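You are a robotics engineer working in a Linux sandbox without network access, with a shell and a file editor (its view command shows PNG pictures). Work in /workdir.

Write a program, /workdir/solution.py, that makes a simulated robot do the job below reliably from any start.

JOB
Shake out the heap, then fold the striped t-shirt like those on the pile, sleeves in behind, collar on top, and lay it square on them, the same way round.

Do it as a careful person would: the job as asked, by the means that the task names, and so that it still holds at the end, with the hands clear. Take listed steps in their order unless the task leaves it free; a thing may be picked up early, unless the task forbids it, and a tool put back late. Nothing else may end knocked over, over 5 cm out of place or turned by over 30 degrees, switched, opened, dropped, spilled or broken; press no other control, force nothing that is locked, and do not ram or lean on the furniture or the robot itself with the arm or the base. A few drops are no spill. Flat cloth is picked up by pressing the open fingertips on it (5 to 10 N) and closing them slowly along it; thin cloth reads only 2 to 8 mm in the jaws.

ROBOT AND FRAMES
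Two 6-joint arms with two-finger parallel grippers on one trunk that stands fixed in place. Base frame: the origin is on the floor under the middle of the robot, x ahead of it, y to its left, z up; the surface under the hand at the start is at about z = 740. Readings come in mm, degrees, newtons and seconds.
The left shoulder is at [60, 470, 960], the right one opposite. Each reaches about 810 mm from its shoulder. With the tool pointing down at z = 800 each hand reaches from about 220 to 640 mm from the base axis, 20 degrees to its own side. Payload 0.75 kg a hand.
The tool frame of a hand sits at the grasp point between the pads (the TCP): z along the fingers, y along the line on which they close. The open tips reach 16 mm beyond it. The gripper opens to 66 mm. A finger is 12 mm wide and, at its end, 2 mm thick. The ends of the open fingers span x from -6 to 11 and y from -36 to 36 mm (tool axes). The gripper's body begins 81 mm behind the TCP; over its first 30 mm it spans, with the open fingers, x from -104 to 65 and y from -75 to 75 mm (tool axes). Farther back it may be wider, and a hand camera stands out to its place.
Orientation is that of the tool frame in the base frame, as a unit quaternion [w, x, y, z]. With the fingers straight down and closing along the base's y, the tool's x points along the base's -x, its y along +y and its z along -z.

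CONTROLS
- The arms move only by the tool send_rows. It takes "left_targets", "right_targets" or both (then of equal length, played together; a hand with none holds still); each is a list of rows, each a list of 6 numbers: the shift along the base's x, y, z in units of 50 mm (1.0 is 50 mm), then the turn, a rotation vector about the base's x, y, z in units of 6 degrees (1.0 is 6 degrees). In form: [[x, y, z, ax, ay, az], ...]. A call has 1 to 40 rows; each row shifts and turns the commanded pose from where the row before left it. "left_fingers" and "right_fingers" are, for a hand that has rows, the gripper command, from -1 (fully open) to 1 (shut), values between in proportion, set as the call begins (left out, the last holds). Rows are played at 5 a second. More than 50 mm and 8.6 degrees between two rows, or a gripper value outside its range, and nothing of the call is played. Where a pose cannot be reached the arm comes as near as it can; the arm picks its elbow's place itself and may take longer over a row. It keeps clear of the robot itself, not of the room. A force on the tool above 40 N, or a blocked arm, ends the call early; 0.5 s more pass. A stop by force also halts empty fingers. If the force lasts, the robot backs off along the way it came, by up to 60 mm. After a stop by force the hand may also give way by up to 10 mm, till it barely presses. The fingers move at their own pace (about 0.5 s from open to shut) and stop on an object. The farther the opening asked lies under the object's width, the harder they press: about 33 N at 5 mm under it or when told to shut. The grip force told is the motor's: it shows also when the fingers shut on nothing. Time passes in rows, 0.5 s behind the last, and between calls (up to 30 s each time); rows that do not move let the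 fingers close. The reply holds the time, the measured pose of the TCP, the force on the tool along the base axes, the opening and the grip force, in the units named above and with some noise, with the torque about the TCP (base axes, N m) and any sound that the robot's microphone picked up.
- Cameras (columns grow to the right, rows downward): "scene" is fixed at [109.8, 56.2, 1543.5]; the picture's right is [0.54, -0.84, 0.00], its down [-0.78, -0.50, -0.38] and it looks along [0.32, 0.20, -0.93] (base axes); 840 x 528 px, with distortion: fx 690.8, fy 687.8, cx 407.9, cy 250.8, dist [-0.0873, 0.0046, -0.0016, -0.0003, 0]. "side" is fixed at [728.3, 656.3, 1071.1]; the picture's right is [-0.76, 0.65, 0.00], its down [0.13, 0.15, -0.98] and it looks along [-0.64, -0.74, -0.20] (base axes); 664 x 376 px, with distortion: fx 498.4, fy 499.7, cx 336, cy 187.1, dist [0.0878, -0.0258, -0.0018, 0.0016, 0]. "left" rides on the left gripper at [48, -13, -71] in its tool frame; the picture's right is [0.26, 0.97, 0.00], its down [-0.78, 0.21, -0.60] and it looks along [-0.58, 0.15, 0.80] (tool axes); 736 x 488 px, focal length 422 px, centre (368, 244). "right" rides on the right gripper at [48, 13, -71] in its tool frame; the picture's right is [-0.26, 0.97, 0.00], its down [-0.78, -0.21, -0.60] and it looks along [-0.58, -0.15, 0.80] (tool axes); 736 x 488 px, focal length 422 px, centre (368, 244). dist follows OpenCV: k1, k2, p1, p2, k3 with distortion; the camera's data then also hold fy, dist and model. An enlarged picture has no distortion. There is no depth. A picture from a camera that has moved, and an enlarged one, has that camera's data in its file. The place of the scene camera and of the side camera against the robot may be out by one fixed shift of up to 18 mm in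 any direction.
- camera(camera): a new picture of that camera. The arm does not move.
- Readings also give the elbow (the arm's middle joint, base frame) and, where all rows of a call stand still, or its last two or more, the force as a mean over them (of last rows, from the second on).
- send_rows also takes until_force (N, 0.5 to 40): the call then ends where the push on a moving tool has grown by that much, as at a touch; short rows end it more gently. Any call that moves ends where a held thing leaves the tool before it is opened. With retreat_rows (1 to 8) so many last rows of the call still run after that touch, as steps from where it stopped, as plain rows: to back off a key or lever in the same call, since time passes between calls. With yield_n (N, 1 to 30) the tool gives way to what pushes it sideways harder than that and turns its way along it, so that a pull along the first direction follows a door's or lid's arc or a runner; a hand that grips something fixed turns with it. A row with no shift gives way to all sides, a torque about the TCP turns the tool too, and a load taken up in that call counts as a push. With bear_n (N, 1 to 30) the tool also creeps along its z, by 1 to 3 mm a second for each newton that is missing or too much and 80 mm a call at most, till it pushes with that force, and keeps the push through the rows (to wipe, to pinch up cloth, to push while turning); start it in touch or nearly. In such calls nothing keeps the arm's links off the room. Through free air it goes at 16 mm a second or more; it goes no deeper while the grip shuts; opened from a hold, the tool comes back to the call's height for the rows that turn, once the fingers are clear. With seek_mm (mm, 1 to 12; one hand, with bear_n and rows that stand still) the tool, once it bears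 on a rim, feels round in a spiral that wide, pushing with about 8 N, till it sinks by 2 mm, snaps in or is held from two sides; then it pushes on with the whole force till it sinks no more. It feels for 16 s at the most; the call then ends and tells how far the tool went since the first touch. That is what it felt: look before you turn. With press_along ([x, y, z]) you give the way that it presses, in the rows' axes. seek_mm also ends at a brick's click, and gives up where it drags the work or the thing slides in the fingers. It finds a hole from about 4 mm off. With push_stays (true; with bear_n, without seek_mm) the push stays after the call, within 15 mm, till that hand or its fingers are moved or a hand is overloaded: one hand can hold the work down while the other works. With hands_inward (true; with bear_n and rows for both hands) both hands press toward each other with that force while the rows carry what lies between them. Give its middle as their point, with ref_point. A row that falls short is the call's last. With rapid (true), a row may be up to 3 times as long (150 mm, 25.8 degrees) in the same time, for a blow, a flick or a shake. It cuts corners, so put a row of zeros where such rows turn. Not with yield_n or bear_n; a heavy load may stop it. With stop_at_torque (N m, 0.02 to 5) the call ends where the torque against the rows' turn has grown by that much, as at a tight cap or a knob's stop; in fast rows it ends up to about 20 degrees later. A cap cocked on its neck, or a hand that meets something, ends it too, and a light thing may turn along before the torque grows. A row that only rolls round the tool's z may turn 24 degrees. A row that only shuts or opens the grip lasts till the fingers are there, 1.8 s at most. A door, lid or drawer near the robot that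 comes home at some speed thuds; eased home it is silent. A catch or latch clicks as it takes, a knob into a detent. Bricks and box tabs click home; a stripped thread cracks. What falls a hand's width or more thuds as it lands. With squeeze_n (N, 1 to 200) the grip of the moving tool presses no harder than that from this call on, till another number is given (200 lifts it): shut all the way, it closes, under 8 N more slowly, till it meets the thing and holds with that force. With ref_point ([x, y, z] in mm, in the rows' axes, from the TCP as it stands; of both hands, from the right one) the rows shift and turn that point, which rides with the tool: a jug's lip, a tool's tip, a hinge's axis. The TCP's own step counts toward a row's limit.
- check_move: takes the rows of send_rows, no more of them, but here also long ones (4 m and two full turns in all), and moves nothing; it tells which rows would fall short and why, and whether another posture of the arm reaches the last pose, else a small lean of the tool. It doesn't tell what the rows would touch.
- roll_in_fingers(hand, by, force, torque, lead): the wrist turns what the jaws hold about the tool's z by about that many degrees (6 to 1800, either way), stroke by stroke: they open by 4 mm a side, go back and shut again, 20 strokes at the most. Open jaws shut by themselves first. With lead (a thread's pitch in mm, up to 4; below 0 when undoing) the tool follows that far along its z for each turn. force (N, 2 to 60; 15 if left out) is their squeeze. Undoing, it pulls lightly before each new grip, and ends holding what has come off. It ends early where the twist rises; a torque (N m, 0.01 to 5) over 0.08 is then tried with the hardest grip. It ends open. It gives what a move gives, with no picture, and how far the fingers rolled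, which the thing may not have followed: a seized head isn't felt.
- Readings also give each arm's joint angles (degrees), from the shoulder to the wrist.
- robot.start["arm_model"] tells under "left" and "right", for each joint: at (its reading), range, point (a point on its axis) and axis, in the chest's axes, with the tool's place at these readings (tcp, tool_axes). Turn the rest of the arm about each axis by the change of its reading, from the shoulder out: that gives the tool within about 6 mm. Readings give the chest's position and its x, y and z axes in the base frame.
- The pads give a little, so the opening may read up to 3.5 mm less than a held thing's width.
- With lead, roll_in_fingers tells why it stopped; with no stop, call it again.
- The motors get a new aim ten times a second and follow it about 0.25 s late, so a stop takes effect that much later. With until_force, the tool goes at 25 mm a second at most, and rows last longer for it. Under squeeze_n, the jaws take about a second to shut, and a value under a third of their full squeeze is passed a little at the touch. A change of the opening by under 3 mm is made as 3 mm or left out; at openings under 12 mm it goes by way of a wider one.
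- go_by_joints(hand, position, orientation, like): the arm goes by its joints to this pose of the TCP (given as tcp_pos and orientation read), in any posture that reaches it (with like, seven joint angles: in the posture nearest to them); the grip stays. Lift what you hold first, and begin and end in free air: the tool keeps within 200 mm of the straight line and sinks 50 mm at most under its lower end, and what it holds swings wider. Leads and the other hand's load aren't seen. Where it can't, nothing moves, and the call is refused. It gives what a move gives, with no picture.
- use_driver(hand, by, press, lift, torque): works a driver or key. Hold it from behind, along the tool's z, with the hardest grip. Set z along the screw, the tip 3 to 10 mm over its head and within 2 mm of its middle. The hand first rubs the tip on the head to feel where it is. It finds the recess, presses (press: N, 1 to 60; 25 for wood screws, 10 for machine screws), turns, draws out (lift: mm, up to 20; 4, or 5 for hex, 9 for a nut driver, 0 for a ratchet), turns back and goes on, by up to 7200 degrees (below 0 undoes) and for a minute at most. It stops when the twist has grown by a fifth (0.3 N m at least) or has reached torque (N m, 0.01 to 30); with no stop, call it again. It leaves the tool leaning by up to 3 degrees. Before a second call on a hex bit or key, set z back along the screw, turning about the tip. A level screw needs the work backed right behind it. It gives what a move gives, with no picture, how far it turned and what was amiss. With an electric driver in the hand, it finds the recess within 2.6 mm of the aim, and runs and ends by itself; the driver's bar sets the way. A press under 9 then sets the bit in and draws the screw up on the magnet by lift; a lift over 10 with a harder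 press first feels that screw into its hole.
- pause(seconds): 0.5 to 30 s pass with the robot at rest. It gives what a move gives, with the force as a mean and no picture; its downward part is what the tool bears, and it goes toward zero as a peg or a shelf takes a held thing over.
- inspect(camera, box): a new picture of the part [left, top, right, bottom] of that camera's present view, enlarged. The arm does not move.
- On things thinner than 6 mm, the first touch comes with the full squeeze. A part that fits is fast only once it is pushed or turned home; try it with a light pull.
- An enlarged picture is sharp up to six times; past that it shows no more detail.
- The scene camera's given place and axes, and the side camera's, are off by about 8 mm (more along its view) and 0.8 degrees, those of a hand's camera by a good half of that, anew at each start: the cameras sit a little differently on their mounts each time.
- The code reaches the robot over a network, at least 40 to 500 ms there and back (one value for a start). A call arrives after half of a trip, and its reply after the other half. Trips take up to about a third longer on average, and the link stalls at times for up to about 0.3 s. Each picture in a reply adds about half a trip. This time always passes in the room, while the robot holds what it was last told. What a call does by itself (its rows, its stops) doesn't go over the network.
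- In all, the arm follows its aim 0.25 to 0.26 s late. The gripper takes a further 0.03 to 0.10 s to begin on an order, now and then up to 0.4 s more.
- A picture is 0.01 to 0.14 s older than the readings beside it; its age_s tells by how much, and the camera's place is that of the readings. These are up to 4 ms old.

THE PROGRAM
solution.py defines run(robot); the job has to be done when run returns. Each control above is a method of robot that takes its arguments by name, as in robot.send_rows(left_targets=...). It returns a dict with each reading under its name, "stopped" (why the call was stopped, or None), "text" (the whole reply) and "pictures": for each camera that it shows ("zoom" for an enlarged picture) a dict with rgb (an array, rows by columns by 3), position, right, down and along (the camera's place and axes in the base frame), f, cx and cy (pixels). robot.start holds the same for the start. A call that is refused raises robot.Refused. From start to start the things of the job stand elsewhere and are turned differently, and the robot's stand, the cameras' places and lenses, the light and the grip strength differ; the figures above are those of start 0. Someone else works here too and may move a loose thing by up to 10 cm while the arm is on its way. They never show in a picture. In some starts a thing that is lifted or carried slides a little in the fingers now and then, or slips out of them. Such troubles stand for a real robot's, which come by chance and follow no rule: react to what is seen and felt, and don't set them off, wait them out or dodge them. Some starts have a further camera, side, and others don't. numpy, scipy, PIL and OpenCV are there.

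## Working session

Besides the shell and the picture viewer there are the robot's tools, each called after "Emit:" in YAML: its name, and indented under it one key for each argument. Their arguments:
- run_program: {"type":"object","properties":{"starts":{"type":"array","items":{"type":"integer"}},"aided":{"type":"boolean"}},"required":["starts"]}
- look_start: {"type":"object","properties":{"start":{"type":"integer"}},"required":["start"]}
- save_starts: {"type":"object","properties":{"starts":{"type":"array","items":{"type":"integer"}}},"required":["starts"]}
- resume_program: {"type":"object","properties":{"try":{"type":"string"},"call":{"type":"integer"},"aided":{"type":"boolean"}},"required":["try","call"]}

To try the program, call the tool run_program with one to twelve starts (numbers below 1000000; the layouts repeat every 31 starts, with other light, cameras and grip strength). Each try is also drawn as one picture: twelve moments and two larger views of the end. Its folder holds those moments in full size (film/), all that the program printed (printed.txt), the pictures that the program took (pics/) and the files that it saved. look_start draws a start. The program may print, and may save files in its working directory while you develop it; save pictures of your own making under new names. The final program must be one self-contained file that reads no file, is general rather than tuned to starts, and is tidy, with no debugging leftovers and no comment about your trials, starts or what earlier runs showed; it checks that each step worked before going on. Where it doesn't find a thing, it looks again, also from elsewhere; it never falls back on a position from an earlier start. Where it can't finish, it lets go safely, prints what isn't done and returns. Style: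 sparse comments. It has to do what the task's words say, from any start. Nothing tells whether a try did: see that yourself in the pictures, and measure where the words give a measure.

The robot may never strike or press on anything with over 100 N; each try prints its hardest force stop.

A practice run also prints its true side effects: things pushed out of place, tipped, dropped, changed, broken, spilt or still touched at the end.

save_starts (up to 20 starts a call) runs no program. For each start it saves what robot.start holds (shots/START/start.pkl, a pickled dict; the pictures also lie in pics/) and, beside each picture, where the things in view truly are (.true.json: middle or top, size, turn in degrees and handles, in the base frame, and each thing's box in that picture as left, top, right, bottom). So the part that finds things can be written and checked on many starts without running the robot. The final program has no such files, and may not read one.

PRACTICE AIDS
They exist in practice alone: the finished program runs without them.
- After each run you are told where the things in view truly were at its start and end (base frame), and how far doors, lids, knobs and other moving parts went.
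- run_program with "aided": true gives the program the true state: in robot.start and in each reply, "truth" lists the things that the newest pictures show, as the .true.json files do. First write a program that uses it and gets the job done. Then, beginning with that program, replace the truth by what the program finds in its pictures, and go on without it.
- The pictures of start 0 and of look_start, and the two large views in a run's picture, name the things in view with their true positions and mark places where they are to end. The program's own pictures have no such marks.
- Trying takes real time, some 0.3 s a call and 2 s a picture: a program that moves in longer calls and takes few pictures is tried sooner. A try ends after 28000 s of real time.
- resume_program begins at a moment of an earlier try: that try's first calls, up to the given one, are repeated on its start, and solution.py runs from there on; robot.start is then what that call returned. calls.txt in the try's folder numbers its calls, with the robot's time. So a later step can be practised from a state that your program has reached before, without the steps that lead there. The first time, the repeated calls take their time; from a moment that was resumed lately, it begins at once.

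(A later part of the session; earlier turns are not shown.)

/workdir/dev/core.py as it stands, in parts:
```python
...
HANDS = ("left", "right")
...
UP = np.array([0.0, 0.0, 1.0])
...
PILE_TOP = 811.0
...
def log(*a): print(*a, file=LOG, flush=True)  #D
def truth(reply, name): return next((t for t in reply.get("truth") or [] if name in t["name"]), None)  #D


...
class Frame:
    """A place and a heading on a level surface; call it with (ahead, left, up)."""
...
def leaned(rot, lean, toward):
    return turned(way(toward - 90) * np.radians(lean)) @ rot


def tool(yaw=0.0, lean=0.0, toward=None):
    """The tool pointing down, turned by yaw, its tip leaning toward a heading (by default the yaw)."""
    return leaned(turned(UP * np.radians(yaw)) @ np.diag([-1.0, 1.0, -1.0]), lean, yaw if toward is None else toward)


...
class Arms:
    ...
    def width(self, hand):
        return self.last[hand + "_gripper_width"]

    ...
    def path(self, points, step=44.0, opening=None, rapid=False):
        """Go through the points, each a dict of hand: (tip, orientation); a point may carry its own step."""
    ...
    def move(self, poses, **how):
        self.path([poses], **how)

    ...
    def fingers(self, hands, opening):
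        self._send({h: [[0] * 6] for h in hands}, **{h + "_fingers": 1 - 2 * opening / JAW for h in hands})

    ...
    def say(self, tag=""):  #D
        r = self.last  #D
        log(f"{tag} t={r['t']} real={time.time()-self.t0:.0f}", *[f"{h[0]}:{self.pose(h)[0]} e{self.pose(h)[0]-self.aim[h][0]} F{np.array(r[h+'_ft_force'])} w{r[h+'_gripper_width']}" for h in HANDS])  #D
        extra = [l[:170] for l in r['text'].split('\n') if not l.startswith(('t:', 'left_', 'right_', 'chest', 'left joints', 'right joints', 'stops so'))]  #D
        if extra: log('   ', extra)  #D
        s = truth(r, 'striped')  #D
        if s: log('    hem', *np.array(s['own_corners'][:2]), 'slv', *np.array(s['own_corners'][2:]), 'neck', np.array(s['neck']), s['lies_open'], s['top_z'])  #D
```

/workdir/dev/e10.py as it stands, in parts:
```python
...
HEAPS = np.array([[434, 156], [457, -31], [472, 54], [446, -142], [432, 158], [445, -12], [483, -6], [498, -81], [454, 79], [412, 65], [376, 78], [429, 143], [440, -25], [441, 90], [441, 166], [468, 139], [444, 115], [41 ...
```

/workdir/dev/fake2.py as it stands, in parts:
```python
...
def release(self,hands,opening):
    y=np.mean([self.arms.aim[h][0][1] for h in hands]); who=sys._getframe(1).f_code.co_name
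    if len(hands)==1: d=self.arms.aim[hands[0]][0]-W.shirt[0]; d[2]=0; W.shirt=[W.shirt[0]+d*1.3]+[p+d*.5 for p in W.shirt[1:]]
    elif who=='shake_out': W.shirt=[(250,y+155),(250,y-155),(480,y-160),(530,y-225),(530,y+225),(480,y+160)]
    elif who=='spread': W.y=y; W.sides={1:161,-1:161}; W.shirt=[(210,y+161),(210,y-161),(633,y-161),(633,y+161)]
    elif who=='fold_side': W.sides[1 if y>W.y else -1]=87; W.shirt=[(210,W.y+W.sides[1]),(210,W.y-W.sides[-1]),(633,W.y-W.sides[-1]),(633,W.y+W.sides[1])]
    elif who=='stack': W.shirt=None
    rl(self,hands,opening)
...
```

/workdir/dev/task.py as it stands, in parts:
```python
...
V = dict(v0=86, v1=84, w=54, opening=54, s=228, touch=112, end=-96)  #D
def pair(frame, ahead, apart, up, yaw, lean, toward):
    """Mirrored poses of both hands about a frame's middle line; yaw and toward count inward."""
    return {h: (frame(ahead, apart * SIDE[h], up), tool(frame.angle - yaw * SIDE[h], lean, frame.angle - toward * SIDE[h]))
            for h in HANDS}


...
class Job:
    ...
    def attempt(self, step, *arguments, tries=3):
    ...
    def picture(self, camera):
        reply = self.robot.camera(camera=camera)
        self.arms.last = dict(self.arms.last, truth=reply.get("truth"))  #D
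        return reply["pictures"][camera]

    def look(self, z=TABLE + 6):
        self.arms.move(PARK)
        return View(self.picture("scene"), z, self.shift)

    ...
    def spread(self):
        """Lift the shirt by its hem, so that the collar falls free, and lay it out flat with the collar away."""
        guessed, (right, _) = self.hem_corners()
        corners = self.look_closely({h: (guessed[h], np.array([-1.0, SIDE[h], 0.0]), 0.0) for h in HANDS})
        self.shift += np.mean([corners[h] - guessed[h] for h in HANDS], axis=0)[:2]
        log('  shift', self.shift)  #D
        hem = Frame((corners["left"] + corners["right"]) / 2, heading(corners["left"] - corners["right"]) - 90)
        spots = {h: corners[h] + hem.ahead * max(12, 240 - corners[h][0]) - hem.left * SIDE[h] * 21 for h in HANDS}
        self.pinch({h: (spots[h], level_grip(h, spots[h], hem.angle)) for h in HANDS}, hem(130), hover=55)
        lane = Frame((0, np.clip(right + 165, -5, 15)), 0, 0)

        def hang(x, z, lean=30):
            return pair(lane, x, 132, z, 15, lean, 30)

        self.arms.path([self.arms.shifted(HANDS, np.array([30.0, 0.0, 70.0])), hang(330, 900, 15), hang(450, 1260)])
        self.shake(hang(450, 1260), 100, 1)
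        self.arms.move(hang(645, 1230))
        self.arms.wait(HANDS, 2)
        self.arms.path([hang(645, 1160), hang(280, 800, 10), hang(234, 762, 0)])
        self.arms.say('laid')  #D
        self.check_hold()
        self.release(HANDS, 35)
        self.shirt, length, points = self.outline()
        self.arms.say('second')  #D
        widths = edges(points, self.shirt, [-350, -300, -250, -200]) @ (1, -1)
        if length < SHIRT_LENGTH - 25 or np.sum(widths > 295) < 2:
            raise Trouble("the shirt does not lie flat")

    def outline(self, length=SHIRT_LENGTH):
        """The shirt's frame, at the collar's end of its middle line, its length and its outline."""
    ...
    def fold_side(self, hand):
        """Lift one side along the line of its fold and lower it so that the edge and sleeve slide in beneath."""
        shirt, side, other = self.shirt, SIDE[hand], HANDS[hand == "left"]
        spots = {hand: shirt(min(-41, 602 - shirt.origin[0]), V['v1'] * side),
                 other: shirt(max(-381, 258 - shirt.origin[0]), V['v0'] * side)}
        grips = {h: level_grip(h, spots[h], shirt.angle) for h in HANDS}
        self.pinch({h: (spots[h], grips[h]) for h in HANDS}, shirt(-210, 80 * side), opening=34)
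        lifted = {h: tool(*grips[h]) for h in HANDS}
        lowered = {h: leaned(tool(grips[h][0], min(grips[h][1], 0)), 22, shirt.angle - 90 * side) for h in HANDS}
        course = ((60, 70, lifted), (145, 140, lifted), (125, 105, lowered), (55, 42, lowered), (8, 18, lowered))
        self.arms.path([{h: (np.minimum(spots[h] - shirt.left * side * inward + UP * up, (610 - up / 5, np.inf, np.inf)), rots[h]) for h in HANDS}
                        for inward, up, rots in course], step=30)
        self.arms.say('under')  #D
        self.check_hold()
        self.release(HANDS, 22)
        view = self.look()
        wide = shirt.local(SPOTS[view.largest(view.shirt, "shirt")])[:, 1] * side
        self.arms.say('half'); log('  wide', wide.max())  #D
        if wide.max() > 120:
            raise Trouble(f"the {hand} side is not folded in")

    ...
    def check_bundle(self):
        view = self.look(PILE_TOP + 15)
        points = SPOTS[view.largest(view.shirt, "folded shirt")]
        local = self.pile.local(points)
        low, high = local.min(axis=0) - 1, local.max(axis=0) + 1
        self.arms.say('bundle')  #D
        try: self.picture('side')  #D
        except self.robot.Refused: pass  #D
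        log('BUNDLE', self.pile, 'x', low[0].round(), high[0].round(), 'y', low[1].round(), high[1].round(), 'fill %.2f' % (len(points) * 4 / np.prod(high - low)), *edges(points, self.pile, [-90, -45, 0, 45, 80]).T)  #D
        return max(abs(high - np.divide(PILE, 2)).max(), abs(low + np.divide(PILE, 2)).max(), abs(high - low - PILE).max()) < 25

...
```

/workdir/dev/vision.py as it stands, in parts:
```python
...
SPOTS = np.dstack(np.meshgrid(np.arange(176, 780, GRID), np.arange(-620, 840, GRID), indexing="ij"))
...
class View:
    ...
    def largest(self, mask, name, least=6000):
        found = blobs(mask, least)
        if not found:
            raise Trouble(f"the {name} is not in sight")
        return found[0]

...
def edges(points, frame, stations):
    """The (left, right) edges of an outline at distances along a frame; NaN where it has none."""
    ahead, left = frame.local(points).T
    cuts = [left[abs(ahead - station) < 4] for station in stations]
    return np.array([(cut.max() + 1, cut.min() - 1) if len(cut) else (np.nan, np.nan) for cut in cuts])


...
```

View /workdir/view/m.jpg

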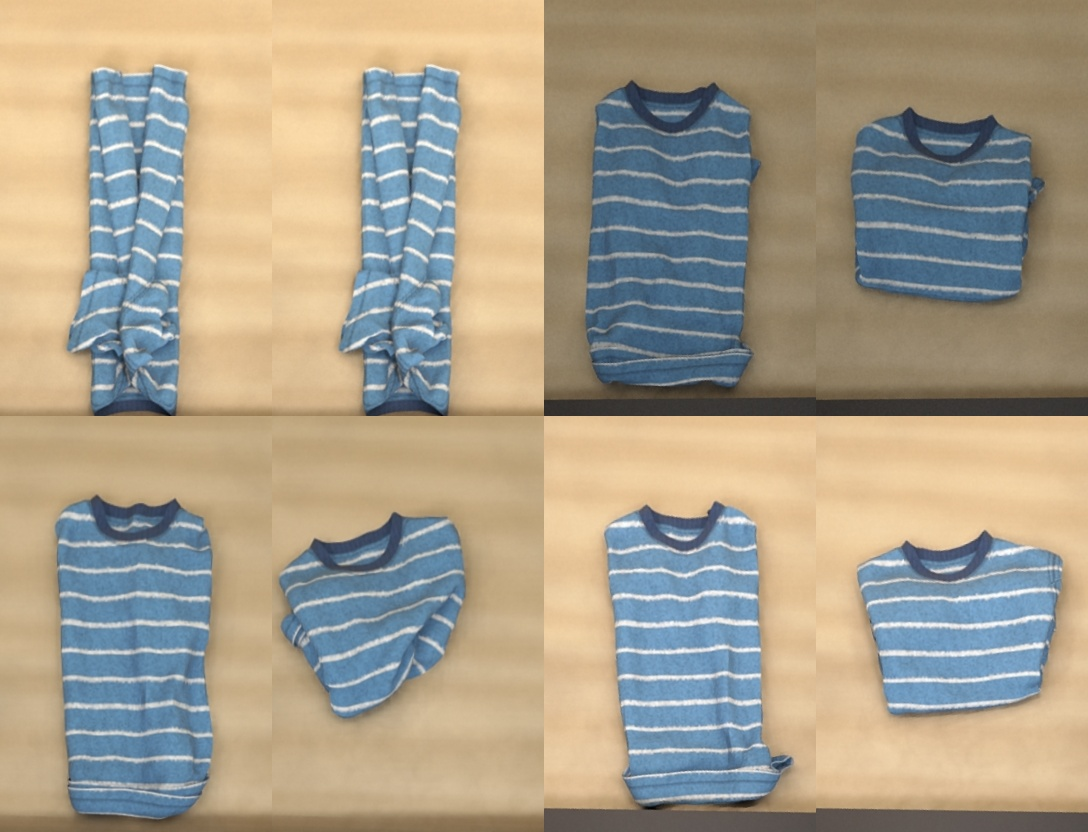

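```bash
cd /workdir
cat > dev/e12.py <<'E'


def side(job, tag):
    job.arms.say(tag)
    try: job.picture('side')
    except job.robot.Refused: pass


def s1(job, yaw, lean, apart, squeeze):
    a = job.arms
    shirt, length, points = job.outline()
    M = Frame(shirt(-226, edges(points, shirt, [-246, -226, -206]).mean()), shirt.angle)
    grips = {"left": (M(0, apart), (M.angle + 90, -10)), "right": (M(0, -apart), (M.angle - 90, -28))}
    at = lambda up, hands=HANDS: {h: (grips[h][0] + UP * up, tool(*grips[h][1])) for h in hands}
    a.path([at(130), at(14), dict(at(-7), step=10)], opening=62); a.say('press')
    a.fingers(HANDS, 0); a.say('shut')
    thin = [h for h in HANDS if a.width(h) < 5.3]
    if thin:
        a.fingers(thin, 66); a.path([at(25, thin), at(10, thin), dict(at(-12, thin), step=10)]); a.say('press')
        a.fingers(thin, 0); a.say('shut')
    hang = lambda frame, ahead, up, ln=lean, yw=yaw, w=apart + 2 - squeeze: pair(frame, ahead, w, up, yw, ln, 80)
    a.path([hang(M, 30, 70, 20, -90, apart), hang(M, 50, 325)], step=35); a.say('up')
    P = job.pile
    a.move(hang(P, 108, 255), step=35); side(job, 'over')
    a.path([hang(P, 108, 205), hang(P, 0, 88), hang(P, -60, 45, min(lean, 36), -95, apart), hang(P, -98, 22, 30, -85, apart + 3)], step=35); a.say('placed')
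    job.release(HANDS, 26); job.stacked = True


def measure(job, tag):
    view = job.look(PILE_TOP + 18)
    points = SPOTS[view.largest(view.shirt, "folded shirt")]
    local = job.pile.local(points)
    low, high = local.min(axis=0) - 1, local.max(axis=0) + 1
    side(job, tag)
    log('BUNDLE', tag, 'x', low[0].round(), high[0].round(), 'y', low[1].round(), high[1].round(), 'fill %.2f' % (len(points) * 4 / np.prod(high - low)), *edges(points, job.pile, [-90, -45, 0, 45, 75]).T)


def reroll(job, k, size, press, ahead):
    a, P = job.arms, job.pile
    spot = P(ahead, 79 * k)
    up, low = tool(P.angle), leaned(tool(P.angle), 22, P.angle - 90 * k)
    at = lambda i, z, b=0, r=up: {'left': (spot - P.left * k * i + UP * z - P.ahead * b, r)}
    a.path([at(0, 130), at(0, 26), dict(at(0, press), step=10)], opening=26); a.say('press')
    a.fingers(['left'], 0); a.say('shut')
    course = {'s': ((25, 45, 0, up), (72, 92, 25, up), (64, 72, 18, low), (26, 42, 5, low), (0, 24, 0, low)),
              'l': ((35, 60, 5, up), (108, 128, 55, up), (95, 100, 42, low), (40, 50, 10, low), (0, 24, 0, low))}[size]
    a.path([at(*c) for c in course], step=25); a.say('rolled')
    job.release(['left'], 22)


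def run(robot):
    job = Job(robot)
    t = truth(robot.start, 'striped'); lay = int(np.linalg.norm(HEAPS - t['centre'][:2], axis=1).argmin()) if t else 0
    S, R = BY.get(lay, BY[2]); log('variant', S, R); V.update(v0=80, v1=82)
    try:
        job.attempt(job.shake_out); job.attempt(job.spread)
        for hand in HANDS: job.attempt(job.fold_side, hand)
        job.attempt(job.fetch_pile)
        s1(job, *S); measure(job, 'bundle')
        reroll(job, 1, *R); measure(job, 'rolled1')
        reroll(job, -1, *R); measure(job, 'rolled2')
    except Exception:
        import traceback; log(traceback.format_exc()); print('EXC', traceback.format_exc().split('\n')[-2][:90])
A, B, C = (-80, 30, 54, 0), (-110, 45, 54, 8), (-105, 32, 54, 0)
BY = {2: (A, ('s', 3, 55)), 5: (B, ('s', 3, 55)), 8: (C, ('s', 3, 55)), 6: (A, ('l', 3, 55)), 10: (B, ('l', 3, 55)), 13: (C, ('l', 3, 55)),
      9: (A, ('s', 8, 40)), 17: (B, ('s', 8, 40)), 20: (C, ('s', 8, 40)), 28: (A, ('l', 8, 40)), 21: (B, ('l', 8, 40)), 22: (C, ('l', 8, 40))}
E
tail -1 dev/e10.py >> dev/e12.py
python3 - <<'E'
s=open('/workdir/dev/task.py').read()
s=s.replace("other: shirt(max(-381, 258 - shirt.origin[0]), V['v0'] * side)}","other: shirt(max(-381, 264 - shirt.origin[0]), V['v0'] * side)}")
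s=s.replace("lane = Frame((0, np.clip(right + 165, -5, 15)), 0, 0)","lane = Frame((0, np.clip(right + 165, 0, 15)), 0, 0)")
open('/workdir/dev/task.py','w').write(s)
s=open('/workdir/dev/fake2.py').read()
s=s.replace("elif who=='stack'","elif who in('stack','s1')").replace("if len(hands)==1: d=","if who=='reroll': pass\n    elif len(hands)==1: d=")
open('/workdir/dev/fake2.py','w').write(s)
s=open('/workdir/dev/show2.py').read()
s=s.replace("'end':","'rolled1':(370,60,830),'rolled2':(370,60,830),'end':")
open('/workdir/dev/show2.py','w').write(s)
E
cat dev/core.py dev/vision.py dev/task.py dev/e12.py > solution.py; python3 dev/fake2.py 2 5 8 6 10 13 17 20
```

```text
2 calls 65 t 142 (315,447 @6.0) [(313,210 @1.8)]
     43 ['_send', 's1'] {'pile': (-1, 'l', 407, 53, 733, 'lean', 10)}
     44 ['_send', 'fingers', 's1'] {'pile': (-1, 'l', 407, 53, 733, 'lean', 10)}
     45 ['_send', 'fingers', 's1'] {'pile': (-1, 'l', 407, 53, 733, 'lean', 10)}
     46 ['_send', 's1'] {'pile': (-6, 'l', 407, 53, 728, 'lean', 10)}
     47 ['_send', 'fingers', 's1'] {'pile': (-6, 'l', 407, 53, 728, 'lean', 10)}
5 calls 65 t 142 (375,437 @-5.0) [(348,211 @0.3)]
     43 ['_send', 's1'] {'pile': (-1, 'l', 408, 53, 733, 'lean', 10)}
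     44 ['_send', 'fingers', 's1'] {'pile': (-1, 'l', 408, 53, 733, 'lean', 10)}
     45 ['_send', 'fingers', 's1'] {'pile': (-1, 'l', 408, 53, 733, 'lean', 10)}
     46 ['_send', 's1'] {'pile': (-6, 'l', 408, 53, 728, 'lean', 10)}
     47 ['_send', 'fingers', 's1'] {'pile': (-6, 'l', 408, 53, 728, 'lean', 10)}
8 calls 65 t 142 (323,439 @2.0) [(325,209 @0.2)]
     43 ['_send', 's1'] {'pile': (-1, 'l', 408, 53, 733, 'lean', 10)}
     44 ['_send', 'fingers', 's1'] {'pile': (-1, 'l', 408, 53, 733, 'lean', 10)}
     45 ['_send', 'fingers', 's1'] {'pile': (-1, 'l', 408, 53, 733, 'lean', 10)}
     46 ['_send', 's1'] {'pile': (-6, 'l', 408, 53, 728, 'lean', 10)}
     47 ['_send', 'fingers', 's1'] {'pile': (-6, 'l', 408, 53, 728, 'lean', 10)}
6 calls 70 t 157 (391,466 @17.0) [(401,414 @0.3), (351,213 @-2.2)]
     48 ['_send', 's1'] {'pile': (-1, 'l', 407, 54, 732, 'lean', 10)}
     49 ['_send', 'fingers', 's1'] {'pile': (-1, 'l', 407, 54, 732, 'lean', 10)}
     50 ['_send', 'fingers', 's1'] {'pile': (-1, 'l', 407, 54, 732, 'lean', 10)}
     51 ['_send', 's1'] {'pile': (-6, 'l', 407, 54, 727, 'lean', 10)}
     52 ['_send', 'fingers', 's1'] {'pile': (-6, 'l', 407, 54, 727, 'lean', 10)}
10 calls 70 t 156 (383,439 @12.0) [(390,401 @-1.5), (354,214 @0.5)]
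     48 ['_send', 's1'] {'pile': (-1, 'l', 407, 53, 733, 'lean', 10)}
     49 ['_send', 'fingers', 's1'] {'pile': (-1, 'l', 407, 53, 733, 'lean', 10)}
     50 ['_send', 'fingers', 's1'] {'pile': (-1, 'l', 407, 53, 733, 'lean', 10)}
     51 ['_send', 's1'] {'pile': (-6, 'l', 407, 53, 728, 'lean', 10)}
     52 ['_send', 'fingers', 's1'] {'pile': (-6, 'l', 407, 53, 728, 'lean', 10)}
13 calls 70 t 155 (361,419 @11.0) [(364,383 @-2.0), (353,214 @0.7)]
     48 ['_send', 's1'] {'pile': (-1, 'l', 408, 53, 733, 'lean', 10)}
     49 ['_send', 'fingers', 's1'] {'pile': (-1, 'l', 408, 53, 733, 'lean', 10)}
     50 ['_send', 'fingers', 's1'] {'pile': (-1, 'l', 408, 53, 733, 'lean', 10)}
     51 ['_send', 's1'] {'pile': (-6, 'l', 408, 53, 728, 'lean', 10)}
     52 ['_send', 'fingers', 's1'] {'pile': (-6, 'l', 408, 53, 728, 'lean', 10)}
17 calls 65 t 142 (380,430 @0.0) [(352,211 @1.6)]
     43 ['_send', 's1'] {'pile': (-1, 'l', 408, 54, 732, 'lean', 10)}
     44 ['_send', 'fingers', 's1'] {'pile': (-1, 'l', 408, 54, 732, 'lean', 10)}
     45 ['_send', 'fingers', 's1'] {'pile': (-1, 'l', 408, 54, 732, 'lean', 10)}
     46 ['_send', 's1'] {'pile': (-6, 'l', 408, 54, 727, 'lean', 10)}
     47 ['_send', 'fingers', 's1'] {'pile': (-6, 'l', 408, 54, 727, 'lean', 10)}
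20 calls 70 t 155 (399,424 @-9.0) [(400,396 @-0.5), (349,211 @-1.3)]
     48 ['_send', 's1'] {'pile': (-1, 'l', 408, 53, 733, 'lean', 10)}
     49 ['_send', 'fingers', 's1'] {'pile': (-1, 'l', 408, 53, 733, 'lean', 10)}
     50 ['_send', 'fingers', 's1'] {'pile': (-1, 'l', 408, 53, 733, 'lean', 10)}
     51 ['_send', 's1'] {'pile': (-6, 'l', 408, 53, 728, 'lean', 10)}
     52 ['_send', 'fingers', 's1'] {'pile': (-6, 'l', 408, 53, 728, 'lean', 10)}
```

```bash
cd /workdir; sed -i 's/(M.angle + 90, -10)/(M.angle + 90, -5)/' dev/e12.py; cat dev/core.py dev/vision.py dev/task.py dev/e12.py > solution.py; python3 dev/fake2.py 5 | head -4
```

```text
5 calls 65 t 142 (375,437 @-5.0) [(348,219 @1.4)]
```

Emit:
run_program:
  starts: [2,5,6,8,9,10,13,17,20,21,22,28]
  aided: true

```text
start 2: the program ran to its end; ended at 192 s after 89 calls; force stops 0; side effects: tee board was pushed out of place; picture: runs/023_start2/film.png
truly, at the start (base frame, mm): striped t-shirt middle [472.0, 54.0, 772.0], its own corners (two of the hem, then the upper outer ends) [[396.0, 77.0, 741.0], [467.0, 59.0, 741.0], [485.0, -56.0, 741.0], [447.0, 145.0, 741.0]], the middle of its top edge [543.0, 4.0, 745.0], 20% lying open; yo-yo middle [240.0, -320.0, 755.0], turned 90.0 degrees; folded red t-shirt middle [311.0, 448.0, 801.0], turned -84.0 degrees; folded grey t-shirt middle [318.0, 449.0, 780.0], turned -83.0 degrees; folded yellow t-shirt middle [314.0, 448.0, 759.0], turned -85.0 degrees; t-shirt board middle [315.0, 447.0, 744.0], turned -84.0 degrees
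truly, at the end (base frame, mm): striped t-shirt middle [280.0, 206.0, 828.0], its own corners (two of the hem, then the upper outer ends) [[362.0, 224.0, 818.0], [345.0, 163.0, 820.0], [324.0, 184.0, 829.0], [319.0, 242.0, 820.0]], the middle of its top edge [391.0, 197.0, 813.0], 26% lying open; green shorts middle [423.0, -419.0, 768.0], its own corners (two of the hem, then the upper outer ends) [[377.0, -402.0, 741.0], [404.0, -511.0, 741.0], [454.0, -472.0, 743.0], [471.0, -435.0, 741.0]], the middle of its top edge [543.0, -430.0, 756.0], 25% lying open; whistle middle [213.0, -441.0, 749.0], turned -98.0 degrees; yo-yo middle [240.0, -320.0, 755.0], turned 90.0 degrees

start 5: the program ran to its end; ended at 181 s after 83 calls; force stops 0; side effects: tee board was pushed out of place; picture: runs/023_start5/film.png
truly, at the start (base frame, mm): striped t-shirt middle [445.0, -12.0, 772.0], its own corners (two of the hem, then the upper outer ends) [[366.0, -1.0, 741.0], [439.0, -8.0, 741.0], [474.0, -119.0, 741.0], [406.0, 74.0, 741.0]], the middle of its top edge [522.0, -51.0, 745.0], 20% lying open; folded red t-shirt middle [372.0, 438.0, 801.0], turned -95.0 degrees; yo-yo middle [240.0, -320.0, 755.0], turned 90.0 degrees; folded grey t-shirt middle [375.0, 429.0, 780.0], turned -94.0 degrees; folded yellow t-shirt middle [375.0, 438.0, 759.0], turned -96.0 degrees; t-shirt board middle [375.0, 437.0, 744.0], turned -95.0 degrees; green shorts middle [423.0, -419.0, 768.0], its own corners (two of the hem, then the upper outer ends) [[377.0, -402.0, 741.0], [404.0, -511.0, 741.0], [454.0, -472.0, 743.0], [471.0, -435.0, 741.0]], the middle of its top edge [543.0, -430.0, 756.0], 25% lying open
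truly, at the end (base frame, mm): striped t-shirt middle [318.0, 212.0, 829.0], its own corners (two of the hem, then the upper outer ends) [[348.0, 209.0, 820.0], [384.0, 175.0, 821.0], [339.0, 202.0, 826.0], [370.0, 233.0, 832.0]], the middle of its top edge [422.0, 180.0, 813.0], 27% lying open; green shorts middle [423.0, -419.0, 768.0], its own corners (two of the hem, then the upper outer ends) [[377.0, -402.0, 741.0], [404.0, -511.0, 741.0], [454.0, -472.0, 743.0], [471.0, -435.0, 741.0]], the middle of its top edge [543.0, -430.0, 756.0], 25% lying open; yo-yo middle [240.0, -320.0, 755.0], turned 90.0 degrees

start 6: the program ran to its end; ended at 195 s after 89 calls; force stops 0; side effects: tee board was pushed out of place; picture: runs/023_start6/film.png
truly, at the start (base frame, mm): striped t-shirt middle [483.0, -6.0, 772.0], its own corners (two of the hem, then the upper outer ends) [[404.0, -3.0, 741.0], [477.0, -2.0, 741.0], [522.0, -109.0, 741.0], [436.0, 76.0, 741.0]], the middle of its top edge [564.0, -37.0, 745.0], 21% lying open; folded red t-shirt middle [387.0, 466.0, 801.0], turned -73.0 degrees; folded grey t-shirt middle [393.0, 464.0, 780.0], turned -72.0 degrees; folded yellow t-shirt middle [390.0, 467.0, 759.0], turned -74.0 degrees; t-shirt board middle [391.0, 466.0, 744.0], turned -73.0 degrees; green shorts middle [423.0, -419.0, 768.0], its own corners (two of the hem, then the upper outer ends) [[377.0, -402.0, 741.0], [404.0, -511.0, 741.0], [454.0, -472.0, 743.0], [471.0, -435.0, 741.0]], the middle of its top edge [543.0, -430.0, 756.0], 25% lying open; whistle middle [213.0, -441.0, 749.0], turned -98.0 degrees
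truly, at the end (base frame, mm): striped t-shirt middle [335.0, 219.0, 829.0], its own corners (two of the hem, then the upper outer ends) [[420.0, 239.0, 823.0], [373.0, 179.0, 819.0], [376.0, 192.0, 826.0], [377.0, 231.0, 824.0]], the middle of its top edge [412.0, 194.0, 813.0], 26% lying open; green shorts middle [423.0, -419.0, 768.0], its own corners (two of the hem, then the upper outer ends) [[377.0, -402.0, 741.0], [404.0, -511.0, 741.0], [454.0, -472.0, 743.0], [471.0, -435.0, 741.0]], the middle of its top edge [543.0, -430.0, 756.0], 25% lying open; whistle middle [213.0, -441.0, 749.0], turned -98.0 degrees; yo-yo middle [240.0, -320.0, 755.0], turned 90.0 degrees

start 8: the program ran to its end; ended at 210 s after 89 calls; force stops 0; side effects: tee board was pushed out of place; picture: runs/023_start8/film.png
truly, at the start (base frame, mm): striped t-shirt middle [454.0, 79.0, 772.0], its own corners (two of the hem, then the upper outer ends) [[376.0, 64.0, 741.0], [447.0, 81.0, 741.0], [515.0, -13.0, 741.0], [390.0, 148.0, 741.0]], the middle of its top edge [540.0, 66.0, 745.0], 20% lying open; folded red t-shirt middle [320.0, 440.0, 801.0], turned -88.0 degrees; folded grey t-shirt middle [327.0, 438.0, 780.0], turned -87.0 degrees; yo-yo middle [240.0, -320.0, 755.0], turned 90.0 degrees; folded yellow t-shirt middle [323.0, 440.0, 759.0], turned -89.0 degrees; t-shirt board middle [323.0, 439.0, 744.0], turned -88.0 degrees; green shorts middle [423.0, -419.0, 768.0], its own corners (two of the hem, then the upper outer ends) [[377.0, -402.0, 741.0], [404.0, -511.0, 741.0], [454.0, -472.0, 743.0], [471.0, -435.0, 741.0]], the middle of its top edge [543.0, -430.0, 756.0], 25% lying open; whistle middle [213.0, -441.0, 749.0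], turned -98.0 degrees
truly, at the end (base frame, mm): striped t-shirt middle [300.0, 231.0, 830.0], its own corners (two of the hem, then the upper outer ends) [[393.0, 243.0, 813.0], [372.0, 189.0, 813.0], [350.0, 227.0, 828.0], [324.0, 248.0, 839.0]], the middle of its top edge [406.0, 219.0, 815.0], 25% lying open; green shorts middle [423.0, -419.0, 768.0], its own corners (two of the hem, then the upper outer ends) [[377.0, -402.0, 741.0], [404.0, -511.0, 741.0], [454.0, -472.0, 743.0], [471.0, -435.0, 741.0]], the middle of its top edge [543.0, -430.0, 756.0], 25% lying open; whistle middle [213.0, -441.0, 749.0], turned -98.0 degrees; yo-yo middle [240.0, -320.0, 755.0], turned 90.0 degrees; folded red t-shirt middle [313.0, 227.0, 801.0], turned -92.0 degrees

start 9: the program ran to its end; ended at 271 s after 107 calls; force stops 0; side effects: tee board was pushed out of place; picture: runs/023_start9/film.png
truly, at the start (base frame, mm): striped t-shirt middle [412.0, 65.0, 772.0], its own corners (two of the hem, then the upper outer ends) [[333.0, 72.0, 741.0], [406.0, 70.0, 741.0], [447.0, -40.0, 741.0], [369.0, 149.0, 741.0]], the middle of its top edge [492.0, 30.0, 745.0], 20% lying open; yo-yo middle [240.0, -320.0, 755.0], turned 90.0 degrees; green shorts middle [423.0, -419.0, 768.0], its own corners (two of the hem, then the upper outer ends) [[378.0, -402.0, 741.0], [404.0, -511.0, 741.0], [454.0, -472.0, 743.0], [471.0, -435.0, 741.0]], the middle of its top edge [543.0, -429.0, 756.0], 25% lying open; folded red t-shirt middle [342.0, 409.0, 801.0], turned -99.0 degrees; folded grey t-shirt middle [345.0, 398.0, 780.0], turned -98.0 degrees; folded yellow t-shirt middle [345.0, 409.0, 759.0], turned -100.0 degrees; whistle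 middle [213.0, -441.0, 749.0], turned -98.0 degrees; t-shirt board middle [346.0, 408.0, 744.0], turned -99.0 degrees
truly, at the end (base frame, mm): striped t-shirt middle [322.0, 223.0, 830.0], its own corners (two of the hem, then the upper outer ends) [[380.0, 256.0, 817.0], [413.0, 181.0, 813.0], [335.0, 138.0, 819.0], [359.0, 228.0, 842.0]], the middle of its top edge [434.0, 186.0, 818.0], 26% lying open; green shorts middle [423.0, -419.0, 768.0], its own corners (two of the hem, then the upper outer ends) [[378.0, -402.0, 741.0], [404.0, -511.0, 741.0], [454.0, -472.0, 743.0], [471.0, -435.0, 741.0]], the middle of its top edge [543.0, -429.0, 756.0], 25% lying open; whistle middle [213.0, -441.0, 749.0], turned -98.0 degrees; yo-yo middle [240.0, -320.0, 755.0], turned 90.0 degrees; folded red t-shirt middle [338.0, 245.0, 801.0], turned -93.0 degrees

start 10: the program ran to its end; ended at 183 s after 89 calls; force stops 0; side effects: tee board was pushed out of place; picture: runs/023_start10/film.png
truly, at the start (base frame, mm): striped t-shirt middle [376.0, 78.0, 772.0], its own corners (two of the hem, then the upper outer ends) [[297.0, 77.0, 741.0], [370.0, 82.0, 741.0], [422.0, -22.0, 741.0], [324.0, 157.0, 741.0]], the middle of its top edge [459.0, 52.0, 745.0], 20% lying open; folded red t-shirt middle [379.0, 439.0, 801.0], turned -78.0 degrees; folded grey t-shirt middle [386.0, 441.0, 780.0], turned -78.0 degrees; folded yellow t-shirt middle [382.0, 440.0, 759.0], turned -79.0 degrees; t-shirt board middle [383.0, 439.0, 744.0], turned -78.0 degrees; yo-yo middle [240.0, -320.0, 755.0], turned 90.0 degrees; green shorts middle [423.0, -419.0, 768.0], its own corners (two of the hem, then the upper outer ends) [[377.0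, -402.0, 741.0], [404.0, -511.0, 741.0], [454.0, -472.0, 743.0], [471.0, -435.0, 741.0]], the middle of its top edge [543.0, -430.0, 756.0], 25% lying open
truly, at the end (base frame, mm): striped t-shirt middle [331.0, 204.0, 828.0], its own corners (two of the hem, then the upper outer ends) [[406.0, 225.0, 821.0], [424.0, 153.0, 813.0], [357.0, 189.0, 833.0], [374.0, 184.0, 838.0]], the middle of its top edge [442.0, 202.0, 813.0], 27% lying open; green shorts middle [423.0, -419.0, 768.0], its own corners (two of the hem, then the upper outer ends) [[377.0, -402.0, 741.0], [404.0, -511.0, 741.0], [454.0, -472.0, 743.0], [471.0, -435.0, 741.0]], the middle of its top edge [543.0, -430.0, 756.0], 25% lying open; whistle middle [213.0, -441.0, 749.0], turned -98.0 degrees; yo-yo middle [240.0, -320.0, 755.0], turned 90.0 degrees

start 13: the program ran to its end; ended at 265 s after 101 calls; force stops 0; side effects: tee board was pushed out of place; picture: runs/023_start13/film.png
truly, at the start (base frame, mm): striped t-shirt middle [441.0, 90.0, 772.0], its own corners (two of the hem, then the upper outer ends) [[362.0, 100.0, 741.0], [435.0, 95.0, 741.0], [471.0, -16.0, 741.0], [401.0, 176.0, 741.0]], the middle of its top edge [519.0, 52.0, 745.0], 21% lying open; folded red t-shirt middle [357.0, 420.0, 801.0], turned -79.0 degrees; folded grey t-shirt middle [364.0, 421.0, 780.0], turned -78.0 degrees; folded yellow t-shirt middle [360.0, 420.0, 759.0], turned -79.0 degrees; t-shirt board middle [361.0, 419.0, 744.0], turned -79.0 degrees; yo-yo middle [240.0, -320.0, 755.0], turned 90.0 degrees; green shorts middle [423.0, -419.0, 768.0], its own corners (two of the hem, then the upper outer ends) [[378.0, -402.0, 741.0], [404.0, -511.0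, 741.0], [454.0, -472.0, 743.0], [471.0, -435.0, 741.0]], the middle of its top edge [543.0, -429.0, 756.0], 25% lying open; whistle middle [213.0, -441.0, 749.0], turned -98.0 degrees
truly, at the end (base frame, mm): striped t-shirt middle [314.0, 205.0, 829.0], its own corners (two of the hem, then the upper outer ends) [[391.0, 230.0, 818.0], [415.0, 146.0, 820.0], [357.0, 194.0, 825.0], [332.0, 228.0, 828.0]], the middle of its top edge [415.0, 175.0, 818.0], 25% lying open; green shorts middle [423.0, -419.0, 768.0], its own corners (two of the hem, then the upper outer ends) [[378.0, -402.0, 741.0], [404.0, -511.0, 741.0], [454.0, -472.0, 743.0], [471.0, -435.0, 741.0]], the middle of its top edge [543.0, -429.0, 756.0], 25% lying open; whistle middle [213.0, -441.0, 749.0], turned -98.0 degrees; yo-yo middle [240.0, -320.0, 755.0], turned 90.0 degrees

start 17: the program ran to its end; ended at 213 s after 98 calls; force stops 0; side effects: tee board was pushed out of place; picture: runs/023_start17/film.png
truly, at the start (base frame, mm): striped t-shirt middle [416.0, -12.0, 772.0], its own corners (two of the hem, then the upper outer ends) [[337.0, -6.0, 741.0], [410.0, -8.0, 741.0], [452.0, -117.0, 741.0], [373.0, 72.0, 741.0]], the middle of its top edge [496.0, -46.0, 745.0], 21% lying open; yo-yo middle [240.0, -320.0, 755.0], turned 90.0 degrees; green shorts middle [423.0, -419.0, 768.0], its own corners (two of the hem, then the upper outer ends) [[377.0, -402.0, 741.0], [404.0, -511.0, 741.0], [454.0, -472.0, 743.0], [471.0, -435.0, 741.0]], the middle of its top edge [543.0, -430.0, 756.0], 25% lying open; whistle middle [213.0, -441.0, 749.0], turned -98.0 degrees
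truly, at the end (base frame, mm): striped t-shirt middle [323.0, 199.0, 830.0], its own corners (two of the hem, then the upper outer ends) [[411.0, 216.0, 829.0], [386.0, 153.0, 824.0], [354.0, 164.0, 822.0], [357.0, 194.0, 831.0]], the middle of its top edge [438.0, 188.0, 815.0], 26% lying open; green shorts middle [423.0, -419.0, 768.0], its own corners (two of the hem, then the upper outer ends) [[377.0, -402.0, 741.0], [404.0, -511.0, 741.0], [454.0, -472.0, 743.0], [471.0, -435.0, 741.0]], the middle of its top edge [543.0, -430.0, 756.0], 25% lying open; whistle middle [213.0, -441.0, 749.0], turned -98.0 degrees; yo-yo middle [240.0, -320.0, 755.0], turned 90.0 degrees

start 20: the program ran to its end; ended at 198 s after 89 calls; force stops 0; side effects: tee board was pushed out of place; picture: runs/023_start20/film.png
truly, at the start (base frame, mm): striped t-shirt middle [371.0, 9.0, 772.0], its own corners (two of the hem, then the upper outer ends) [[292.0, 14.0, 741.0], [365.0, 13.0, 741.0], [408.0, -95.0, 741.0], [326.0, 92.0, 741.0]], the middle of its top edge [452.0, -24.0, 745.0], 20% lying open; yo-yo middle [240.0, -320.0, 755.0], turned 90.0 degrees; folded red t-shirt middle [396.0, 425.0, 801.0], turned -99.0 degrees; green shorts middle [423.0, -419.0, 768.0], its own corners (two of the hem, then the upper outer ends) [[377.0, -402.0, 741.0], [404.0, -511.0, 741.0], [454.0, -472.0, 743.0], [471.0, -435.0, 741.0]], the middle of its top edge [543.0, -430.0, 756.0], 25% lying open; folded grey t-shirt middle [399.0, 414.0, 780.0], turned -99.0 degrees; folded yellow t-shirt middle [399.0, 425.0, 759.0], turned -100.0 degrees; whistle middle [213.0, -441.0, 749.0], turned -98.0 degrees; t-shirt board middle [399.0, 424.0, 744.0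], turned -99.0 degrees
truly, at the end (base frame, mm): striped t-shirt middle [326.0, 207.0, 826.0], its own corners (two of the hem, then the upper outer ends) [[395.0, 215.0, 825.0], [399.0, 154.0, 816.0], [363.0, 194.0, 829.0], [359.0, 226.0, 832.0]], the middle of its top edge [432.0, 209.0, 813.0], 28% lying open; green shorts middle [423.0, -419.0, 768.0], its own corners (two of the hem, then the upper outer ends) [[377.0, -402.0, 741.0], [404.0, -511.0, 741.0], [454.0, -472.0, 743.0], [471.0, -435.0, 741.0]], the middle of its top edge [543.0, -430.0, 756.0], 25% lying open; whistle middle [213.0, -441.0, 749.0], turned -98.0 degrees; yo-yo middle [240.0, -320.0, 755.0], turned 90.0 degrees

start 21: the program ran to its end; ended at 201 s after 89 calls; force stops 0; side effects: tee board was pushed out of place; picture: runs/023_start21/film.png
truly, at the start (base frame, mm): striped t-shirt middle [421.0, -4.0, 772.0], its own corners (two of the hem, then the upper outer ends) [[343.0, -18.0, 741.0], [414.0, -2.0, 741.0], [481.0, -97.0, 741.0], [358.0, 66.0, 741.0]], the middle of its top edge [507.0, -17.0, 745.0], 21% lying open; yo-yo middle [240.0, -320.0, 755.0], turned 90.0 degrees; folded red t-shirt middle [380.0, 468.0, 801.0], turned -120.0 degrees; folded grey t-shirt middle [379.0, 466.0, 780.0], turned -120.0 degrees; green shorts middle [423.0, -419.0, 768.0], its own corners (two of the hem, then the upper outer ends) [[377.0, -402.0, 741.0], [404.0, -511.0, 741.0], [454.0, -472.0, 743.0], [471.0, -435.0, 741.0]], the middle of its top edge [543.0, -430.0, 756.0], 25% lying open; folded yellow t-shirt middle [382.0, 467.0, 759.0], turned -121.0 degrees; t-shirt board middle [382.0, 465.0, 744.0], turned -120.0 degrees; whistle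 middle [213.0, -441.0, 749.0], turned -98.0 degrees
truly, at the end (base frame, mm): striped t-shirt middle [333.0, 213.0, 830.0], its own corners (two of the hem, then the upper outer ends) [[363.0, 223.0, 820.0], [382.0, 194.0, 815.0], [385.0, 160.0, 820.0], [363.0, 218.0, 830.0]], the middle of its top edge [431.0, 231.0, 813.0], 25% lying open; green shorts middle [423.0, -419.0, 768.0], its own corners (two of the hem, then the upper outer ends) [[377.0, -402.0, 741.0], [404.0, -511.0, 741.0], [454.0, -472.0, 743.0], [471.0, -435.0, 741.0]], the middle of its top edge [543.0, -430.0, 756.0], 25% lying open; whistle middle [213.0, -441.0, 749.0], turned -98.0 degrees; yo-yo middle [240.0, -320.0, 755.0], turned 90.0 degrees

start 22: the program ran to its end; ended at 211 s after 89 calls; force stops 0; side effects: tee board was pushed out of place; picture: runs/023_start22/film.png
truly, at the start (base frame, mm): striped t-shirt middle [437.0, 51.0, 772.0], its own corners (two of the hem, then the upper outer ends) [[361.0, 74.0, 741.0], [432.0, 56.0, 741.0], [449.0, -59.0, 741.0], [412.0, 142.0, 741.0]], the middle of its top edge [508.0, 0.0, 745.0], 21% lying open; yo-yo middle [240.0, -320.0, 755.0], turned 90.0 degrees; folded red t-shirt middle [334.0, 426.0, 801.0], turned -64.0 degrees; folded grey t-shirt middle [339.0, 419.0, 780.0], turned -63.0 degrees; folded yellow t-shirt middle [336.0, 427.0, 759.0], turned -65.0 degrees; green shorts middle [423.0, -419.0, 768.0], its own corners (two of the hem, then the upper outer ends) [[377.0, -402.0, 741.0], [404.0, -511.0, 741.0], [454.0, -472.0, 743.0], [471.0, -435.0, 741.0]], the middle of its top edge [543.0, -430.0, 756.0], 25% lying open; t-shirt board middle [337.0, 427.0, 744.0], turned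 -64.0 degrees; whistle middle [213.0, -441.0, 749.0], turned -98.0 degrees
truly, at the end (base frame, mm): striped t-shirt middle [310.0, 226.0, 827.0], its own corners (two of the hem, then the upper outer ends) [[370.0, 251.0, 824.0], [393.0, 201.0, 817.0], [359.0, 216.0, 821.0], [338.0, 244.0, 837.0]], the middle of its top edge [390.0, 214.0, 819.0], 25% lying open; green shorts middle [423.0, -419.0, 768.0], its own corners (two of the hem, then the upper outer ends) [[377.0, -402.0, 741.0], [404.0, -511.0, 741.0], [454.0, -472.0, 743.0], [471.0, -435.0, 741.0]], the middle of its top edge [543.0, -430.0, 756.0], 25% lying open; whistle middle [213.0, -441.0, 749.0], turned -98.0 degrees; yo-yo middle [240.0, -320.0, 755.0], turned 90.0 degrees

start 28: the program ran to its end; ended at 209 s after 89 calls; force stops 0; side effects: tee board was pushed out of place; picture: runs/023_start28/film.png
truly, at the start (base frame, mm): striped t-shirt middle [456.0, -15.0, 772.0], its own corners (two of the hem, then the upper outer ends) [[377.0, -16.0, 741.0], [450.0, -11.0, 741.0], [501.0, -115.0, 741.0], [405.0, 65.0, 741.0]], the middle of its top edge [539.0, -41.0, 745.0], 21% lying open; yo-yo middle [240.0, -320.0, 755.0], turned 90.0 degrees; folded red t-shirt middle [333.0, 418.0, 801.0], turned -61.0 degrees; green shorts middle [423.0, -419.0, 768.0], its own corners (two of the hem, then the upper outer ends) [[378.0, -402.0, 741.0], [404.0, -511.0, 741.0], [454.0, -472.0, 743.0], [471.0, -435.0, 741.0]], the middle of its top edge [543.0, -429.0, 756.0], 25% lying open; folded grey t-shirt middle [338.0, 412.0, 780.0], turned -60.0 degrees; folded yellow t-shirt middle [335.0, 419.0, 759.0], turned -62.0 degrees; whistle middle [213.0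, -441.0, 749.0], turned -98.0 degrees; t-shirt board middle [336.0, 419.0, 744.0], turned -61.0 degrees
truly, at the end (base frame, mm): striped t-shirt middle [334.0, 249.0, 828.0], its own corners (two of the hem, then the upper outer ends) [[409.0, 258.0, 819.0], [419.0, 218.0, 829.0], [391.0, 244.0, 830.0], [373.0, 268.0, 826.0]], the middle of its top edge [441.0, 233.0, 829.0], 25% lying open; green shorts middle [423.0, -419.0, 768.0], its own corners (two of the hem, then the upper outer ends) [[378.0, -402.0, 741.0], [404.0, -511.0, 741.0], [454.0, -472.0, 743.0], [471.0, -435.0, 741.0]], the middle of its top edge [543.0, -429.0, 756.0], 25% lying open; whistle middle [213.0, -441.0, 749.0], turned -98.0 degrees; yo-yo middle [240.0, -320.0, 755.0], turned 90.0 degrees; folded red t-shirt middle [352.0, 238.0, 801.0], turned -92.0 degrees
```

```bash
cd /workdir; for s in 2 6 9 28 5 10 17 21 8 13 20 22; do echo == $s $(grep variant runs/023_start$s/log.txt) $(sed -n '/^strip/,$p' runs/023_start$s/log.txt | grep -E '^shut' | grep -oE 'w[0-9.]+'); grep -E '^BUNDLE (bundle|rolled2)' runs/023_start$s/log.txt; done; SC=0.45 python3 dev/show2.py 023 2,6,9,28,5,10,17,21,8,13,20,22 strip,bundle,rolled1,rolled2 2
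```

```text
== 2 variant (-80, 30, 54, 0) ('s', 3, 55) w6.8 w6.7 w3.2 w25.6 w1.7 w25.6
BUNDLE bundle x -131.0 108.0 y -98.0 92.0 fill 0.83 [88. 84. 85. 81. 82.] [-88. -90. -97. -91. -90.]
BUNDLE rolled2 x -130.0 108.0 y -97.0 96.0 fill 0.84 [92. 86. 85. 83. 82.] [-90. -92. -97. -85. -82.]
== 6 variant (-80, 30, 54, 0) ('l', 3, 55) w7.7 w8.1 w3.1 w25.7 w3.3 w25.7
BUNDLE bundle x -118.0 109.0 y -102.0 106.0 fill 0.84 [ 93.  98. 102. 105.  94.] [ -86.  -89. -102.  -91.  -90.]
BUNDLE rolled2 x -116.0 96.0 y -100.0 110.0 fill 0.83 [ 99. 104. 108.  99.  83.] [ -88.  -93. -100.  -86.  -82.]
== 9 variant (-80, 30, 54, 0) ('s', 8, 40) w7.7 w7.4 w3.1 w25.9 w0.0 w25.9
BUNDLE bundle x -117.0 97.0 y -111.0 97.0 fill 0.84 [95. 92. 96. 95. 88.] [ -89.  -99. -106. -111.  -94.]
BUNDLE rolled2 x -116.0 101.0 y -107.0 101.0 fill 0.83 [97. 97. 98. 97. 86.] [ -89.  -94. -104. -107.  -94.]
== 28 variant (-80, 30, 54, 0) ('l', 8, 40) w7.7 w6.7 w0.0 w26.5 w3.8 w26.5
BUNDLE bundle x -123.0 109.0 y -98.0 99.0 fill 0.88 [95. 97. 98. 98. 92.] [-94. -94. -90. -96. -96.]
BUNDLE rolled2 x -124.0 96.0 y -93.0 98.0 fill 0.83 [97. 97. 98. 94. 84.] [-91. -84. -74. -70. -72.]
== 5 variant (-110, 45, 54, 8) ('s', 3, 55) w6.8 w7.0 w0.0 w25.4 w3.0 w25.4
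BUNDLE bundle x -121.0 105.0 y -88.0 106.0 fill 0.86 [ 91.  95. 101. 106.  95.] [-86. -86. -86. -84. -83.]
BUNDLE rolled2 x -126.0 105.0 y -89.0 105.0 fill 0.83 [ 91.  95.  99. 105.  91.] [-88. -86. -86. -74. -75.]
== 10 variant (-110, 45, 54, 8) ('l', 3, 55) w6.1 w5.6 w2.9 w26.4 w2.7 w26.4
BUNDLE bundle x -125.0 104.0 y -100.0 101.0 fill 0.84 [ 85.  93.  98. 101.  93.] [ -86.  -89.  -99.  -98. -100.]
BUNDLE rolled2 x -127.0 106.0 y -98.0 104.0 fill 0.83 [ 95.  99. 102. 103.  97.] [-86. -89. -98. -82. -84.]
== 17 variant (-110, 45, 54, 8) ('s', 8, 40) w7.0 w4.3 w7.0 w7.7 w0.2 w25.9 w0.0 w25.9
BUNDLE bundle x -111.0 118.0 y -103.0 88.0 fill 0.88 [86. 83. 88. 87. 85.] [ -84.  -91.  -98. -103. -102.]
BUNDLE rolled2 x -110.0 121.0 y -103.0 90.0 fill 0.87 [86. 85. 88. 85. 90.] [ -86.  -91.  -96. -103. -100.]
== 21 variant (-110, 45, 54, 8) ('l', 8, 40) w8.2 w6.7 w2.6 w25.9 w1.9 w25.9
BUNDLE bundle x -129.0 107.0 y -93.0 94.0 fill 0.89 [89. 90. 94. 90. 86.] [-90. -88. -92. -90. -87.]
BUNDLE rolled2 x -134.0 99.0 y -89.0 96.0 fill 0.84 [91. 93. 96. 92. 82.] [-86. -85. -84. -81. -75.]
== 8 variant (-105, 32, 54, 0) ('s', 3, 55) w5.0 w4.2 w5.1 w4.0 w1.2 w25.6 w8.1 w25.6
BUNDLE bundle x -115.0 101.0 y -108.0 95.0 fill 0.84 [87. 83. 91. 95. 76.] [ -88. -102. -108. -102.  -89.]
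BUNDLE rolled2 x -117.0 104.0 y -106.0 96.0 fill 0.83 [89. 85. 95. 95. 76.] [ -90. -102. -106.  -96.  -79.]
== 13 variant (-105, 32, 54, 0) ('l', 3, 55) w6.4 w6.7 w3.0 w26.5 w2.0 w26.5
BUNDLE bundle x -119.0 102.0 y -111.0 105.0 fill 0.83 [101.  98. 105. 104.  91.] [ -83.  -99. -109. -110.  -98.]
BUNDLE rolled2 x -121.0 104.0 y -91.0 106.0 fill 0.81 [104.  99. 101.  94.  77.] [-85. -90. -83. -89. -90.]
== 20 variant (-105, 32, 54, 0) ('s', 8, 40) w6.5 w8.4 w1.9 w25.6 w4.0 w25.6
BUNDLE bundle x -122.0 116.0 y -95.0 107.0 fill 0.81 [ 87.  93. 101. 107.  97.] [-89. -91. -95. -93. -81.]
BUNDLE rolled2 x -124.0 108.0 y -97.0 109.0 fill 0.81 [ 89.  95. 103. 109. 103.] [-91. -91. -97. -91. -79.]
== 22 variant (-105, 32, 54, 0) ('l', 8, 40) w7.5 w6.4 w2.6 w26.4 w3.7 w26.4
BUNDLE bundle x -122.0 106.0 y -100.0 106.0 fill 0.87 [ 96.  98. 104. 104.  96.] [ -92.  -94.  -98. -100. -100.]
BUNDLE rolled2 x -126.0 96.0 y -94.0 106.0 fill 0.82 [ 98. 100. 106.  98.  70.] [-94. -94. -88. -78. -68.]
```

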